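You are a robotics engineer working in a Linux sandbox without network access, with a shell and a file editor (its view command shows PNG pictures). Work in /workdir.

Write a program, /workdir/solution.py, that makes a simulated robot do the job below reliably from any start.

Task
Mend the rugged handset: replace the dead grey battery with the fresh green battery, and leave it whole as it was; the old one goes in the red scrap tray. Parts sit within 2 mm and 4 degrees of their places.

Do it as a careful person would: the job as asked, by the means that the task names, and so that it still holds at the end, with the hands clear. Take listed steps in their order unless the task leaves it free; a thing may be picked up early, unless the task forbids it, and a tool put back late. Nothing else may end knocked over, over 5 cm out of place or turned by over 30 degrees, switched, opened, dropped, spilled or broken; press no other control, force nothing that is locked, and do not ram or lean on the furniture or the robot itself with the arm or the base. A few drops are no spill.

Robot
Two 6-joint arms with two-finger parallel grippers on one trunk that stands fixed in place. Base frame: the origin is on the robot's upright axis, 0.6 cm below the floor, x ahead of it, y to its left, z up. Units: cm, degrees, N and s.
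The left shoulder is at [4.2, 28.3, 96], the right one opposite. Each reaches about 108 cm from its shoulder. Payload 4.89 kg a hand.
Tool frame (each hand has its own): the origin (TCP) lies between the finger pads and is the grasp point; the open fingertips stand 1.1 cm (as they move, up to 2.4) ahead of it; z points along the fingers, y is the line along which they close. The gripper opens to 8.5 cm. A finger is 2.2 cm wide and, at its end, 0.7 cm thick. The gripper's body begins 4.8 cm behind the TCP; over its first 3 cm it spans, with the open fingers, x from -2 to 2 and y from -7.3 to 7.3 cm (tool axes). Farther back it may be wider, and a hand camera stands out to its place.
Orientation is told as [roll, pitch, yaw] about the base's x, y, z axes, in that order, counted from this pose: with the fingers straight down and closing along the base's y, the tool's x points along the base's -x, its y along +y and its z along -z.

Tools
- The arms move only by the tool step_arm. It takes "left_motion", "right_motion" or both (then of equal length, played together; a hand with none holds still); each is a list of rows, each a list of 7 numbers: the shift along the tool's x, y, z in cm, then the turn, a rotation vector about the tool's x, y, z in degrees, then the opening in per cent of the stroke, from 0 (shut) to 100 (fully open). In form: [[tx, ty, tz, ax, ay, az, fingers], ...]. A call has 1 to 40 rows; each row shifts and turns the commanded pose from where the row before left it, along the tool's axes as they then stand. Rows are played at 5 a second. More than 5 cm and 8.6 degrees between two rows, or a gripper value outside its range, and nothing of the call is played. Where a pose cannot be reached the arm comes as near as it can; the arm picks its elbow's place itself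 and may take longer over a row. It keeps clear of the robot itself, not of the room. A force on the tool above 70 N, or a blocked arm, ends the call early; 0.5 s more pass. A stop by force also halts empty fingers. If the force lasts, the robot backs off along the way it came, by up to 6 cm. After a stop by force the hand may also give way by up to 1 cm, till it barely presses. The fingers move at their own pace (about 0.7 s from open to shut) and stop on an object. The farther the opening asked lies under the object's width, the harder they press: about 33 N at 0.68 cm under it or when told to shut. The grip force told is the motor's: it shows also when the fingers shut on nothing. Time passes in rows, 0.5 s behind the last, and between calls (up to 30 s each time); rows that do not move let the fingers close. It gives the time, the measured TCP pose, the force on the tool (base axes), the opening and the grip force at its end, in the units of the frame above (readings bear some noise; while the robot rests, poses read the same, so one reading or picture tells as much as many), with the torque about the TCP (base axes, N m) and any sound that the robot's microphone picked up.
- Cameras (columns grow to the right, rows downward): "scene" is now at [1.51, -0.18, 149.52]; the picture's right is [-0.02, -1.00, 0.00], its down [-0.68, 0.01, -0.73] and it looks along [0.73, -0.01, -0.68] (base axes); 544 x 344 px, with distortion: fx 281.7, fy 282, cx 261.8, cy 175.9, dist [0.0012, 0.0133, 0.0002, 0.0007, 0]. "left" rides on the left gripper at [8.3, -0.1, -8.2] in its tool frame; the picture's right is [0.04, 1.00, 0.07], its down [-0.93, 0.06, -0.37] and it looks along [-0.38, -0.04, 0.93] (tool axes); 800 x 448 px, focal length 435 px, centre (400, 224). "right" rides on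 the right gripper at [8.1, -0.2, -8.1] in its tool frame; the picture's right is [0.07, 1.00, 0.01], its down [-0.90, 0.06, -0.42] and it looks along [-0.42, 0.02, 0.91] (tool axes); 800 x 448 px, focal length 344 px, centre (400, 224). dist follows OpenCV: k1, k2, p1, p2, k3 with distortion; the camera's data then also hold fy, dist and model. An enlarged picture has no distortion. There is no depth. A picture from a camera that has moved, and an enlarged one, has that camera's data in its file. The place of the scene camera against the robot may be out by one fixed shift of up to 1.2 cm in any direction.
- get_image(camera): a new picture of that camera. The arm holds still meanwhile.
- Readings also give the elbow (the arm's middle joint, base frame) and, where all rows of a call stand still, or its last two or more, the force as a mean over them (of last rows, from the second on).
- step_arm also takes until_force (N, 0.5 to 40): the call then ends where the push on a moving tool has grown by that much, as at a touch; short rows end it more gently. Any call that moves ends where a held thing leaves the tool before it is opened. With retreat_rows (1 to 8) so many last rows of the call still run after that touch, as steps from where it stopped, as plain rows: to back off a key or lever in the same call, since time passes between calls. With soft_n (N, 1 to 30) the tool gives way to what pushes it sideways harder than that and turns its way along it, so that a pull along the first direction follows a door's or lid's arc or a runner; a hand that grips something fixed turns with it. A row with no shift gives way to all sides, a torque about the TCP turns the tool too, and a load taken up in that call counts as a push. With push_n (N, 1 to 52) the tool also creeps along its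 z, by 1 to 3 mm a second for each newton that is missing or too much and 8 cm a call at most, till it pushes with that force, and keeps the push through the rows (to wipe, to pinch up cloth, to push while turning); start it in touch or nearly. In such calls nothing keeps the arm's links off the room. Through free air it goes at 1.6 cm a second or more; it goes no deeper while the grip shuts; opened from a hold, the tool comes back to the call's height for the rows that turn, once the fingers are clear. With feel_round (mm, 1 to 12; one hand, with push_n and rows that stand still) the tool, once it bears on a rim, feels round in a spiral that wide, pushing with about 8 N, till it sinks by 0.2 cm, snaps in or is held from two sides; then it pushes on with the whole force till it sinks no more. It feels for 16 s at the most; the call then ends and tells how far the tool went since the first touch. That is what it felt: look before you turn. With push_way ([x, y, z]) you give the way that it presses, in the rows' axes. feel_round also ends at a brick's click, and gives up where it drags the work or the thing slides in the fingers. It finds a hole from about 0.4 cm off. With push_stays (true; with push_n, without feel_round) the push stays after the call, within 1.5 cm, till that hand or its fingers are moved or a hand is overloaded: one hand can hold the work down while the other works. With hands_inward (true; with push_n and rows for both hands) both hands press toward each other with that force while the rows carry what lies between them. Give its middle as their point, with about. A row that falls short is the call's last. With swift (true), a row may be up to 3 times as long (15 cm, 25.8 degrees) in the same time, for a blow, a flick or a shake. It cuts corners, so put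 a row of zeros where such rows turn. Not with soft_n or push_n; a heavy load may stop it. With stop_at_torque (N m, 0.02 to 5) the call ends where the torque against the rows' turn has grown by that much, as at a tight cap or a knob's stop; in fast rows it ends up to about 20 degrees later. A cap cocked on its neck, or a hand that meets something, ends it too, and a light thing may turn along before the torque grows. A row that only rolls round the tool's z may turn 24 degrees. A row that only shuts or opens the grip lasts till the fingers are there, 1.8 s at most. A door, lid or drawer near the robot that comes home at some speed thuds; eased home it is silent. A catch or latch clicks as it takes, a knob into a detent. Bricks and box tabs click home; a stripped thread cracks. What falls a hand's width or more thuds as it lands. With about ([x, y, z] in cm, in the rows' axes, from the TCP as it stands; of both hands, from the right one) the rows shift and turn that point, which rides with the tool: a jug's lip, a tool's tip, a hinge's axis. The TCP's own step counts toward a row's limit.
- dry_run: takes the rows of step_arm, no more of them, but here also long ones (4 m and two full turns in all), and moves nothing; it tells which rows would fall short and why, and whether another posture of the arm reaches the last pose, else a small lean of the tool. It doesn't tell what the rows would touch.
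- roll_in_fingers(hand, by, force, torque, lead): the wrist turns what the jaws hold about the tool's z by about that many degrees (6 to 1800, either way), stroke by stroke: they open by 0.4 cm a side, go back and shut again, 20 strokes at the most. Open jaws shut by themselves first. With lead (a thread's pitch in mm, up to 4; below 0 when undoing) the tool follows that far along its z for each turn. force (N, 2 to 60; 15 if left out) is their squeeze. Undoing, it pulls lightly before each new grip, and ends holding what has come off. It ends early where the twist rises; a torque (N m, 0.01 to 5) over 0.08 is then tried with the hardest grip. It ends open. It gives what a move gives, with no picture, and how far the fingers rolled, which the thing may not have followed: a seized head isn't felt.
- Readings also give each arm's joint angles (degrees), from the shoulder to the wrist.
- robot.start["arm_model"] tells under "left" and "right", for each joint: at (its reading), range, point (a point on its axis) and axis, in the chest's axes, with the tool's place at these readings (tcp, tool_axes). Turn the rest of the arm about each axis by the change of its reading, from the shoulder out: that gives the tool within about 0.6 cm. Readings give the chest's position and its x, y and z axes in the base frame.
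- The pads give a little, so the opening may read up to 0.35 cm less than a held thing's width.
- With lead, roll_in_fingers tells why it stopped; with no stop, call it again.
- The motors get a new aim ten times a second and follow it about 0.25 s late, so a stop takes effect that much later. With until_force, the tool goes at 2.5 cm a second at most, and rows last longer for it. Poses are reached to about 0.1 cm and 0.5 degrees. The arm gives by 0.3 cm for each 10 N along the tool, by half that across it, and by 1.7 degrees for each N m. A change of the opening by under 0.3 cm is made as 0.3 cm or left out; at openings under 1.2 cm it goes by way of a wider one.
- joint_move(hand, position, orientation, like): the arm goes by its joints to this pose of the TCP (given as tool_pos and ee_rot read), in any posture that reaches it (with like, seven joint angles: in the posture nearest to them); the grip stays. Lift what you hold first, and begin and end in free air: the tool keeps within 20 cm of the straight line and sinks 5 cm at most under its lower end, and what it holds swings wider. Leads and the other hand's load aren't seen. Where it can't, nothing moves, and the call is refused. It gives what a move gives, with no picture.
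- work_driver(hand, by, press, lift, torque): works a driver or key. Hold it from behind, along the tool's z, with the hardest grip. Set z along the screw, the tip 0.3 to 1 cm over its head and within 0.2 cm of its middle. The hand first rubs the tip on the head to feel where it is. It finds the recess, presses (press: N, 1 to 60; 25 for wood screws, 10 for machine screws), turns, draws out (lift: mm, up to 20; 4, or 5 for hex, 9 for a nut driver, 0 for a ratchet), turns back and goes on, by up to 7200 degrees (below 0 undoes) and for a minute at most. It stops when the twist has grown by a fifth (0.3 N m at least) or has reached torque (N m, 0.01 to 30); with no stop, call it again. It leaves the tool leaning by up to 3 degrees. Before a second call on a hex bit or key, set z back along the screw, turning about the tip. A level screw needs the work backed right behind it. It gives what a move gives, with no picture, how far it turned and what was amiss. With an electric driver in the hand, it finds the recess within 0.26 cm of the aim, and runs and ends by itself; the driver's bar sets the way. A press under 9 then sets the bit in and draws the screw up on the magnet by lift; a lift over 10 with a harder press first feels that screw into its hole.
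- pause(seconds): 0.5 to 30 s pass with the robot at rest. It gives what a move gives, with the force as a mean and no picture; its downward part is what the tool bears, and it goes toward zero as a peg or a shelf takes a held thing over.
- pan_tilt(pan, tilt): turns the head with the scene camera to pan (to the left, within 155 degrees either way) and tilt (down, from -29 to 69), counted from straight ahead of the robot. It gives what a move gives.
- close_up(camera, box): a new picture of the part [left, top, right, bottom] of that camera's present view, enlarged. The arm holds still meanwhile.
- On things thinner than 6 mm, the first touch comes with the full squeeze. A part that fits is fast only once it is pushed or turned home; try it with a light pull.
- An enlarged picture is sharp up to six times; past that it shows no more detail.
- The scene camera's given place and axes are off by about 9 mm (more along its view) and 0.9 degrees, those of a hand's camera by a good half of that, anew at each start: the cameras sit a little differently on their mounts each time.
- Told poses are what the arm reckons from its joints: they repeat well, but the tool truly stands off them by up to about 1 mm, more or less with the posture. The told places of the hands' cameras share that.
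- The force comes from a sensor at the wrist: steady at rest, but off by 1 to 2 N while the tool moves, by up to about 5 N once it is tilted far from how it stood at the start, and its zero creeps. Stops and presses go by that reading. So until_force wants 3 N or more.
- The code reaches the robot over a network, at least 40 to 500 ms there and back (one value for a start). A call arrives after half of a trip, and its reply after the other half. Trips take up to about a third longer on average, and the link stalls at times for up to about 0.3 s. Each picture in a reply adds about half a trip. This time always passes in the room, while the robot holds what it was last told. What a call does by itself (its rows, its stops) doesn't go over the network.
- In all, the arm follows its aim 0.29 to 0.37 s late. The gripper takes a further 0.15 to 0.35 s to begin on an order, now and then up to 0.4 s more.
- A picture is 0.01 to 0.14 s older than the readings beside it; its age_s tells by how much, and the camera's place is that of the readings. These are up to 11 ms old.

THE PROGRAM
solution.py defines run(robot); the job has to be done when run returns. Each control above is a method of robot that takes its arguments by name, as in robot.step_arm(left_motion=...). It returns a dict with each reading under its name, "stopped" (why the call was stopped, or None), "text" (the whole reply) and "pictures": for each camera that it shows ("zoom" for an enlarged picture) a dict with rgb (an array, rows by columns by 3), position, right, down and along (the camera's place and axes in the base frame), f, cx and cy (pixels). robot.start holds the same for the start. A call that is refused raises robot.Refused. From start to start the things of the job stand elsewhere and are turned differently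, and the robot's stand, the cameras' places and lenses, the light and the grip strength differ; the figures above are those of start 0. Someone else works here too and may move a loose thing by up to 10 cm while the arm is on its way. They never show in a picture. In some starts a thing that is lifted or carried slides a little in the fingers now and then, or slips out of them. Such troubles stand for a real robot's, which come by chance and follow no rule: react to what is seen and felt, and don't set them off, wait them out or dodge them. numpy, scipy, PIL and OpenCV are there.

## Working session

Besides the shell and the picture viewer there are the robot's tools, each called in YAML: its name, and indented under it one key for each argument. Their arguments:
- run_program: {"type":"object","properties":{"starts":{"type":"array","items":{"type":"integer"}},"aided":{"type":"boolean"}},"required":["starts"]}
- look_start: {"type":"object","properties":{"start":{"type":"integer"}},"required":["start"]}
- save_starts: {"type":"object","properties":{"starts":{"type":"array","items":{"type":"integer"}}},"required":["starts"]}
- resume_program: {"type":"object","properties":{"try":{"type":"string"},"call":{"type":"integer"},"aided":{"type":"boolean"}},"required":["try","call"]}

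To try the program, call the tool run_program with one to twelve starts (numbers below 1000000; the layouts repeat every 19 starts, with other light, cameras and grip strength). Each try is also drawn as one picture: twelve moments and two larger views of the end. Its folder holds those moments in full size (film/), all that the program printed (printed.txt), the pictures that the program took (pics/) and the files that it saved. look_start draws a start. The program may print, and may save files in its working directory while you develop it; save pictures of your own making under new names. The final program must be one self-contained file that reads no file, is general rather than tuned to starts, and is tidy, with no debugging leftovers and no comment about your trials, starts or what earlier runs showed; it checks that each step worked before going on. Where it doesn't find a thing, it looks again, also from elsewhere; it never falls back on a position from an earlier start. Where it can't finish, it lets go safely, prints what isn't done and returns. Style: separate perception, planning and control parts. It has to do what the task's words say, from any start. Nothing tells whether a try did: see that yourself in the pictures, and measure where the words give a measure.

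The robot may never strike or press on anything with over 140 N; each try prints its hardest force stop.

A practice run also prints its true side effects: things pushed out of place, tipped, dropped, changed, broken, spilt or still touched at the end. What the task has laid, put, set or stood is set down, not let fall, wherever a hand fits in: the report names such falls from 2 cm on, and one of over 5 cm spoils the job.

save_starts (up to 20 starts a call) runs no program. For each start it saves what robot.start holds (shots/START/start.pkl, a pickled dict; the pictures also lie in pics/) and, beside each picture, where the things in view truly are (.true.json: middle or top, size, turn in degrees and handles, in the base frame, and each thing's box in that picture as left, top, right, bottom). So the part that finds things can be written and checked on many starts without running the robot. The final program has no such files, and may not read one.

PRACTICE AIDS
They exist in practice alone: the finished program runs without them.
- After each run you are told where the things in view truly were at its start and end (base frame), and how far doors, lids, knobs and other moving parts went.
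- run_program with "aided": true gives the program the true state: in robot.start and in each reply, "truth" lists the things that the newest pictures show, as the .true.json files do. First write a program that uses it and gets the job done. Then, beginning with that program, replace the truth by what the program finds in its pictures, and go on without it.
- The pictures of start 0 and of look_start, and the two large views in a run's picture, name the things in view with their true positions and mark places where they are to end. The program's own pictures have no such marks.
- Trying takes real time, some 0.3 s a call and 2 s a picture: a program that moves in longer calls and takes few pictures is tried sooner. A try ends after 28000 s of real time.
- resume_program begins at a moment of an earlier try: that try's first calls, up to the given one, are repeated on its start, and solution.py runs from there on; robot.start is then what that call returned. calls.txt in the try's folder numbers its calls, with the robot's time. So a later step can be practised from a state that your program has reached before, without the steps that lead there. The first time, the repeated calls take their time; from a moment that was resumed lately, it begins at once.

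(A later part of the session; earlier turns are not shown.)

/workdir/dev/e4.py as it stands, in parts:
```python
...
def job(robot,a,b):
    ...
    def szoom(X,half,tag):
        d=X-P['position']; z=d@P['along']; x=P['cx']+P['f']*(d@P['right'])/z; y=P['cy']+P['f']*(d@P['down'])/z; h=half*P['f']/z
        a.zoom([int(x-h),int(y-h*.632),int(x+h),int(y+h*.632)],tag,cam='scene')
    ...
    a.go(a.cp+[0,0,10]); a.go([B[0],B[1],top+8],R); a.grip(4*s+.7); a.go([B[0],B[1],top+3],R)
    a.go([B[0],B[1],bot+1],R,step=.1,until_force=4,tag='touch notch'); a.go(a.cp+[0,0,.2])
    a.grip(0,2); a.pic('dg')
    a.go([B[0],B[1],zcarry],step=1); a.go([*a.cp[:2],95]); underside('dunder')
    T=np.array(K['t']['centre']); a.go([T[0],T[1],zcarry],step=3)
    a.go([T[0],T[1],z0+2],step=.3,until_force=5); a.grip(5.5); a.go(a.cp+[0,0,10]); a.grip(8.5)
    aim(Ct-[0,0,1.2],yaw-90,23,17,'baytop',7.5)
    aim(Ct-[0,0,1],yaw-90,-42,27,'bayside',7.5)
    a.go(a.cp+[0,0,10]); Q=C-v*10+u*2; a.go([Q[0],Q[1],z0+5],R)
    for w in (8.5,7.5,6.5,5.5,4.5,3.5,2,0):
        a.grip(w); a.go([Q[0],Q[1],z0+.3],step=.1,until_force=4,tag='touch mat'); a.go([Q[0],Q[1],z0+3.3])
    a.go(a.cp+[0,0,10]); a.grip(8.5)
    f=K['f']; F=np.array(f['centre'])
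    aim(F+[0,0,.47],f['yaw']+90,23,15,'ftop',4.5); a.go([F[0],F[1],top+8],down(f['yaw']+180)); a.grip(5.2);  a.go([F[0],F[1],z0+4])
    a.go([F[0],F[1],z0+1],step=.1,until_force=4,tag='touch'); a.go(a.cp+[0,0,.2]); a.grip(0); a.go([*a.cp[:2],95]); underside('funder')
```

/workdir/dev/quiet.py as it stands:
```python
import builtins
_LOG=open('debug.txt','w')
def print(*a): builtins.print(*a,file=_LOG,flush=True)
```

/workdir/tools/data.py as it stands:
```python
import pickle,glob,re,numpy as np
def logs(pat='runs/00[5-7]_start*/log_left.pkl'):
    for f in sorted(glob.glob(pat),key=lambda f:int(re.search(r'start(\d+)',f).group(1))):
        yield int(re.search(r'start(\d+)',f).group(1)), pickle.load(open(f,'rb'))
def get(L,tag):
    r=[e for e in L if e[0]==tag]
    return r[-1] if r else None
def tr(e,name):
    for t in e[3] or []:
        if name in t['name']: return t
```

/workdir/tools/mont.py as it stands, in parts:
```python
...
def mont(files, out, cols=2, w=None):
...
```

View /workdir/tmp/m.png

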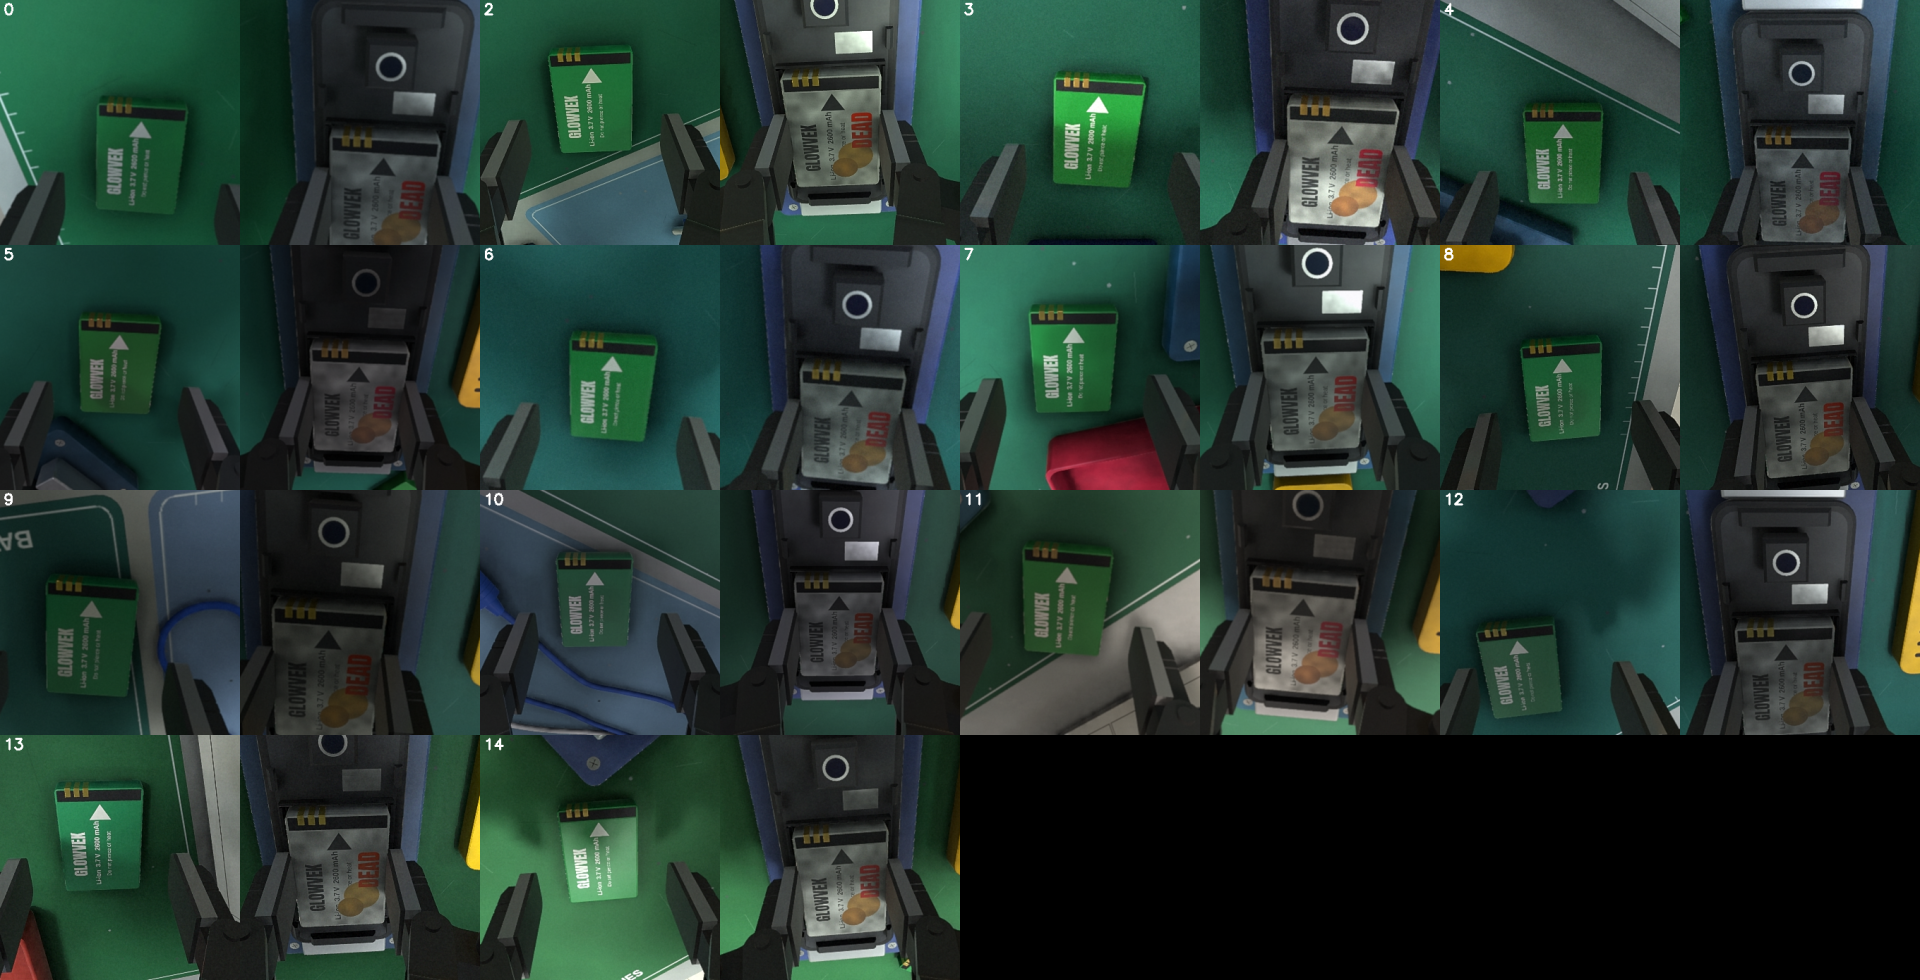

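```bash
cd /workdir; sed -i 's/a.go(\[Q\[0\],Q\[1\],z0+5\],R)/a.go([Q[0],Q[1],z0+8],R); a.go([Q[0],Q[1],z0+3.3],R)/' dev/e4.py; cat dev/quiet.py dev/lib0.py dev/e4.py > solution.py; rm -rf runs/geo_start6 tmp/m.png
```

```text
(no output)
```

run_program:
  starts: [6]
  aided: true

```text
start 6: the program ran to its end; ended at 287 s after 144 calls; force stops 0; side effects: none; picture: runs/008_start6/film.png
truly, at the start (base frame, cm): fresh green battery middle [67.9, 17.8, 73.6], turned 15.0 degrees; yellow battery cover middle [64.2, 1.5, 77.0], turned -84.0 degrees; cell tray top [66.1, -17.3, 73.5], turned -70.0 degrees; blue plug middle [64.2, 37.7, 73.8], turned -148.0 degrees; blue plug middle [68.7, 40.5, 73.8], turned -101.0 degrees; blue lead middle [55.9, 40.3, 73.5]; white plug middle [63.1, 47.0, 73.6], turned -99.0 degrees; red scrap tray middle [66.1, -17.3, 74.4], turned -70.0 degrees; white lead middle [51.5, 45.2, 73.4]; white plug middle [57.9, 53.4, 73.6], turned -57.0 degrees; leaflet middle [86.5, 9.1, 85.5], turned -75.0 degrees
truly, at the end (base frame, cm): fresh green battery middle [67.8, 16.6, 73.6], turned 4.0 degrees; yellow battery cover middle [53.0, 12.5, 73.8], turned -83.0 degrees; dead grey battery middle [65.9, -17.2, 74.0], turned -84.0 degrees; cell tray top [66.1, -17.3, 73.5], turned -70.0 degrees; blue lead middle [55.9, 40.3, 73.5]; white lead middle [51.5, 45.2, 73.4]; white plug middle [63.1, 47.0, 73.6], turned -99.0 degrees; white plug middle [57.9, 53.4, 73.6], turned -57.0 degrees; leaflet middle [86.5, 9.1, 85.5], turned -75.0 degrees
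```

```bash
cd /workdir; d=$(ls -d runs/* | tail -1); mkdir -p data; mv $d data/geo_start6; grep -E "^touch|reach" data/geo_start6/debug.txt | sed -E 's/err \[[^]]*\] //; s/T \[[^]]*\] //' | cut -c1-100; python3 - <<'EOF'
import sys; sys.path.insert(0,'tools')
from data import *; from mont import mont; import cv2
L=pickle.load(open('data/geo_start6/log_left.pkl','rb'))
mont([get(L,t)[2]['rgb'][:,:,::-1] for t in 'ctopz csidez dsidez baysidez baytopz dtopz cunder dunder funder'.split()],'tmp/m.png',3,660)
EOF
```

```text
touch 55.9 [64.12, 1.47, 79.95] [0.2, 0.0, 96.0] F [0.4, -0.1, 1.3] w 0.0 34.2 ['stopped in row 15 (
touch notch 129.7 [64.0, 2.6, 78.48] [0.0, -0.1, 95.8] F [-0.2, -0.5, 0.5] w 4.71 0.0 ['stopped in r
touch mat 195.8 [54.3, -1.56, 74.19] [0.1, 0.0, 95.9] F [0.2, 0.0, 1.7] w 8.52 0.4 ['stopped in row 
touch mat 203.8 [54.34, -1.58, 74.57] [0.1, 0.0, 95.9] F [-0.2, -0.2, 1.2] w 7.53 0.1 ['stopped in r
touch mat 211.2 [54.3, -1.54, 74.87] [0.1, 0.0, 95.9] F [0.0, -0.4, 0.9] w 6.51 0.2 ['stopped in row
touch mat 218.3 [54.33, -1.56, 75.1] [0.1, 0.0, 95.9] F [0.3, 0.0, 0.4] w 5.52 0.1 ['stopped in row 
touch mat 224.8 [54.33, -1.56, 75.28] [0.1, 0.0, 95.9] F [0.3, -0.3, 1.2] w 4.53 0.1 ['stopped in ro
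touch mat 231.2 [54.35, -1.56, 75.41] [0.1, 0.0, 95.9] F [0.3, -0.1, 0.9] w 3.51 0.0 ['stopped in ro
touch mat 237.4 [54.29, -1.54, 75.53] [0.1, 0.0, 95.9] F [0.0, -0.6, 1.1] w 2.04 0.1 ['stopped in ro
touch mat 243.8 [54.3, -1.55, 75.5] [0.1, 0.0, 96.0] F [0.6, -0.2, 0.4] w 0.0 32.5 ['stopped in row 
go 258.7 [67.47, 19.19, 83.48] [4.1, 6.2, 168.6] F [0.0, -0.5, -0.4] w 8.49 0.1 ['left hand out of r
touch 263.2 [68.28, 18.49, 75.99] [5.3, 5.9, 168.0] F [-0.7, 0.3, 3.0] w 4.95 0.4 ['stopped in row 1
go 271.7 [67.29, 19.4, 84.75] [4.0, 6.3, 168.4] F [0.0, -0.3, 0.0] w 0.0 34.0 ['left hand out of rea
go 275.1 [69.33, 22.92, 88.33] [-84.6, 16.5, 137.2] F [0.3, -3.7, 2.5] w 0.0 33.5 ['left hand out of
```

View /workdir/tmp/m.png

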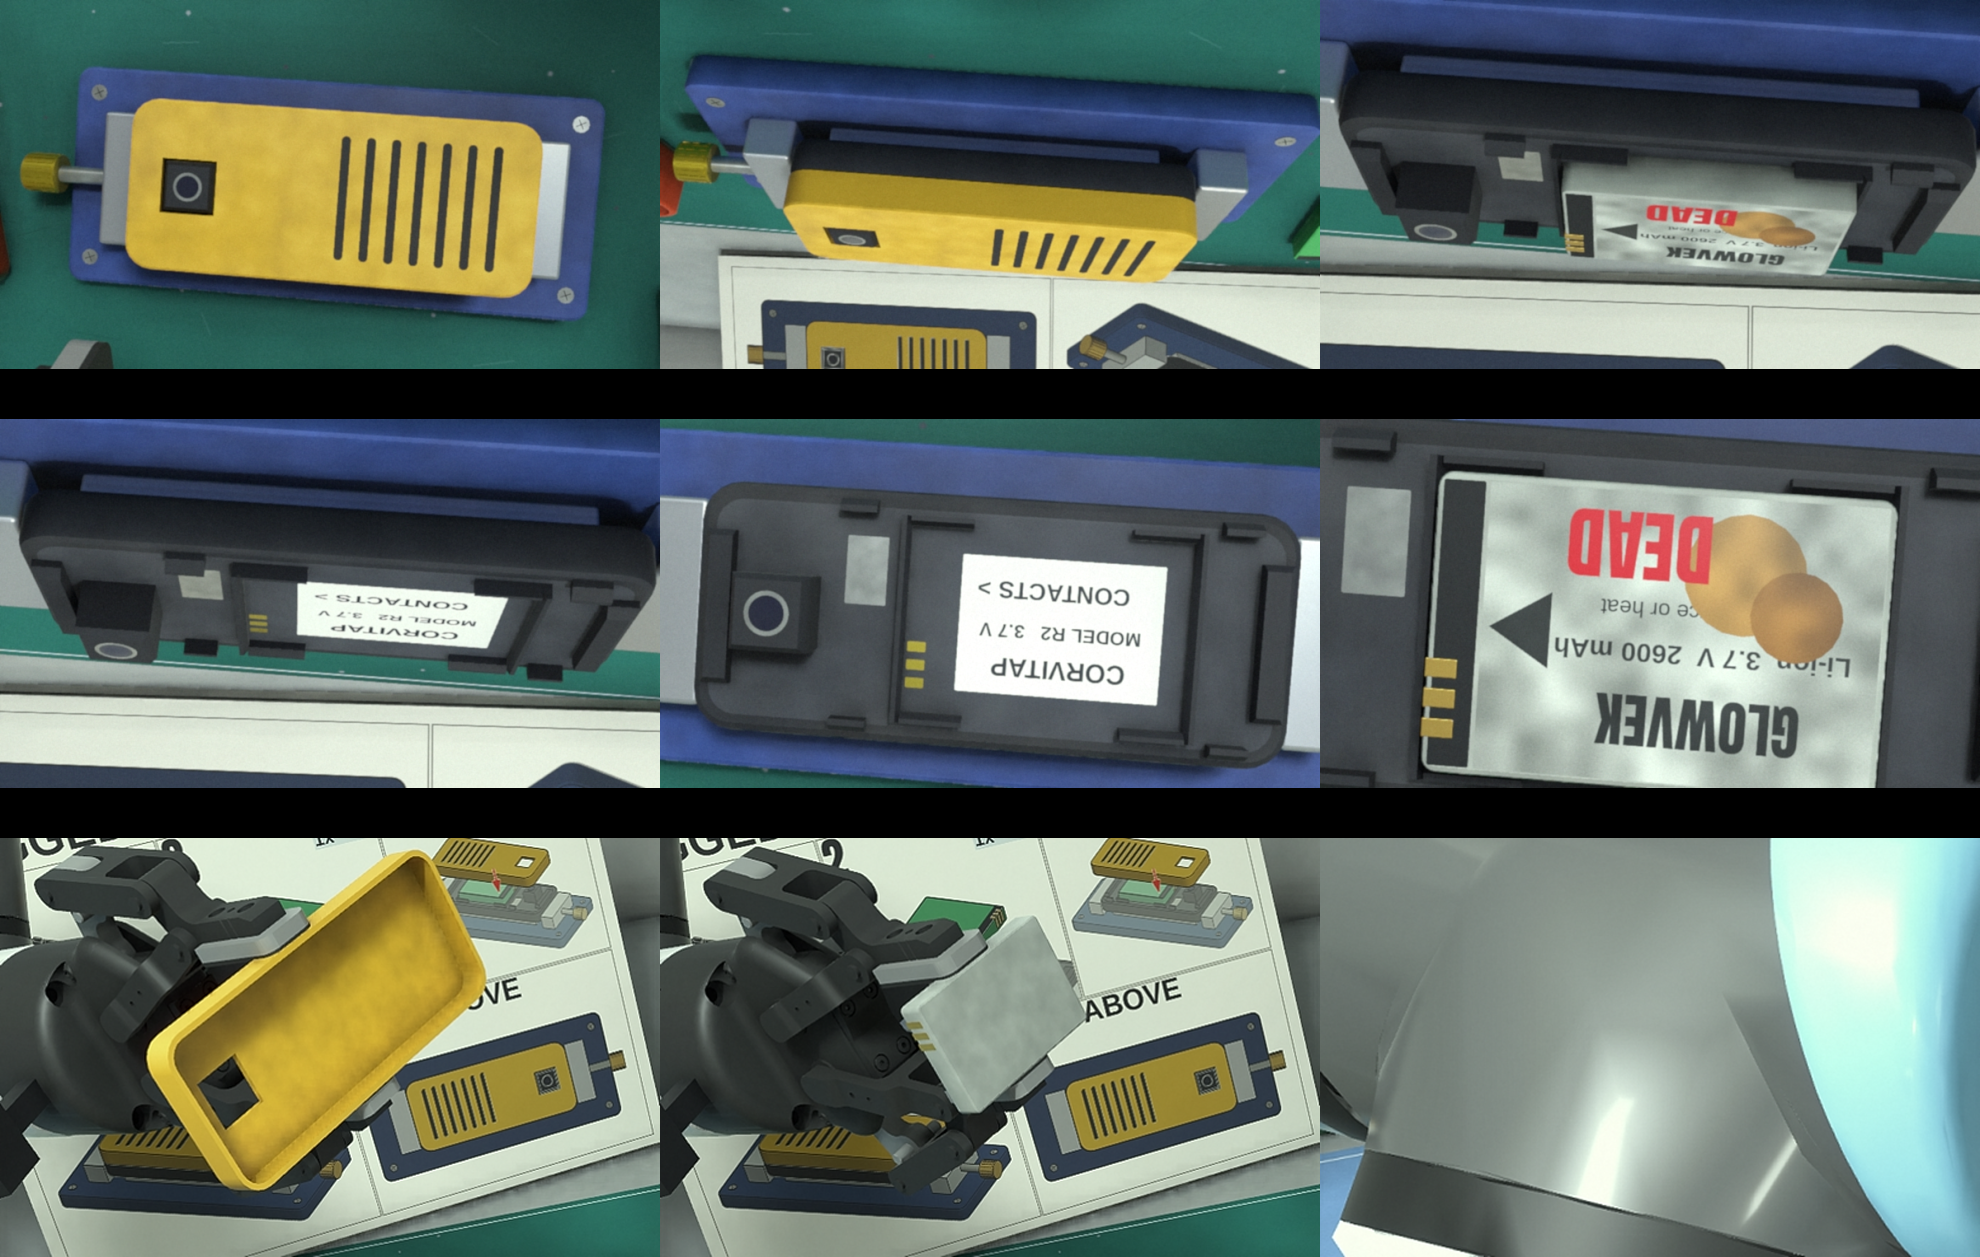

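```bash
cd /workdir; mkdir -p src; cat > tools/meas.py <<'EOF'
import sys; sys.path.insert(0,'tools')
from data import *; from mont import mont; import cv2
from scipy.spatial.transform import Rotation as Rot
L=pickle.load(open('data/geo_start6/log_left.pkl','rb'))
s=1.011
def rect(P,c,yaw,hx,hy,k):
    R=Rot.from_euler('z',yaw,degrees=True).as_matrix()
    x,y=np.meshgrid(np.arange(-hx*k,hx*k)/k,-np.arange(-hy*k,hy*k)/k)
    X=np.stack([x,y,0*x],-1)*s@R.T+c-P['position']; z=X@P['along']
    im=cv2.remap(P['rgb'][:,:,::-1].copy(),(P['cx']+P['f']*(X@P['right'])/z).astype('f'),(P['cy']+P['f']*(X@P['down'])/z).astype('f'),cv2.INTER_CUBIC)
    return im
def grid(im,hx,hy,k,st):
    im=im.copy()
    for v in np.arange(-20,20,st):
        cv2.line(im,(int((v+hx)*k),0),(int((v+hx)*k),9999),(255,0,255),1); cv2.putText(im,'%g'%v,(int((v+hx)*k)+2,12),0,.4,(255,255,255))
        cv2.line(im,(0,int((hy-v)*k)),(9999,int((hy-v)*k)),(255,0,255),1); cv2.putText(im,'%g'%v,(2,int((hy-v)*k)-2),0,.4,(255,255,255))
    return im
def align(tag,c,yaw,hx,hy,k,fn):
    P=get(L,tag)[2]; c=np.array(c,float)
    for i in range(3):
        im=rect(P,c,yaw,hx,hy,k); m=fn(cv2.GaussianBlur(im,(0,0),1).astype(float)).astype('u1')
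        cs=max(cv2.findContours(m,0,1)[0],key=cv2.contourArea); (x,y),(w,h),a=cv2.minAreaRect(cs)
        if w<h: w,h,a=h,w,a-90
        a=(a+90)%180-90
        c+=Rot.from_euler('z',yaw,degrees=True).apply([x/k-hx,hy-y/k,0])*s; yaw-=a
    print(tag,c,yaw,w/k,h/k); return im,c,yaw
def boxes(m,hx,hy,k,amin):
    n,l,st,_=cv2.connectedComponentsWithStats(m.astype('u1'))
    for i in range(1,n):
        x,y,w,h,a=st[i]
        if a>amin*k*k: print('   x %.3f %.3f  y %.3f %.3f area %.3f'%((x-.5)/k-hx,(x+w-.5)/k-hx,hy-(y+h-.5)/k,hy-(y-.5)/k,a/k/k))
c,cc,cy=align('ctopz',[64.2,1.5,77.55],-84,11,5,80,lambda i:i[...,2]-i[...,0]>70)
boxes(c[...,2]<130,11,5,80,.3)
d,_,_=align('dtopz',[64.1,2.6,77.3],-84,4,2.6,110,lambda i:i.max(2)>115)
boxes(d.max(2)<120,4,2.6,110,.1); print('pads');boxes(d[...,2].astype(int)-d[...,0]>55,4,2.6,110,.05)
P=get(L,'ftopz')[2]
f=rect(P,np.array([67.9,17.8,74.06]),15,4,2.6,110)
b=rect(get(L,'baytopz')[2],cc-[0,0,1.21],cy,11,5,80)
pl=rect(get(L,'ctop')[2],cc-[0,0,3.45],cy,13,6,68)
mont([grid(c,11,5,80,1),grid(pl,13,6,68,1),grid(d,4,2.6,110,.5),grid(f,4,2.6,110,.5),grid(b,11,5,80,1),get(L,'s_all')[2]['rgb'][:,:,::-1]],'tmp/m.png',2,900)
EOF
python3 tools/meas.py
```

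```text
ctopz [64.61414689  1.51896363 77.55      ] -83.85956573486328 13.525 5.75
   x -11.006 10.994  y -4.994 5.006 area 136.308
   x -5.519 -5.231  y -2.044 2.044 area 1.121
   x -4.706 -4.406  y -2.044 2.044 area 1.118
   x -3.881 -3.581  y -2.044 2.044 area 1.110
   x -3.056 -2.756  y -2.044 2.044 area 1.112
   x -2.231 -1.931  y -2.031 2.056 area 1.111
   x -1.406 -1.106  y -2.044 2.044 area 1.113
   x -0.581 -0.281  y -2.044 2.056 area 1.117
   x 3.819 5.656  y -0.919 0.919 area 3.295
dtopz [64.51158609  2.77264093 77.3       ] -84.0 6.218181818181818 4.136363636363637
   x -4.005 3.995  y -2.595 2.605 area 15.658
   x 2.441 3.023  y -1.950 1.986 area 1.981
   x -1.295 -0.968  y 0.805 1.505 area 0.172
   x 0.386 0.732  y 0.805 1.505 area 0.181
   x -2.014 -1.677  y 0.795 1.495 area 0.173
   x -1.614 -1.341  y 0.805 1.495 area 0.100
   x -0.923 -0.386  y 0.814 1.495 area 0.253
   x -0.341 -0.005  y 0.814 1.495 area 0.147
   x 0.059 0.341  y 0.805 1.495 area 0.140
   x 1.441 2.259  y -0.495 0.514 area 0.413
pads
   x 2.677 3.123  y 1.341 1.605 area 0.110
   x 2.677 3.123  y 0.923 1.186 area 0.112
   x 2.677 3.123  y 0.505 0.768 area 0.110
   x -2.477 -0.214  y -1.750 0.205 area 2.916
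   x -0.141 0.250  y -1.686 -0.768 area 0.263
   x 0.268 0.759  y -1.686 -0.768 area 0.332
   x 0.814 1.268  y -1.686 -0.768 area 0.359
```

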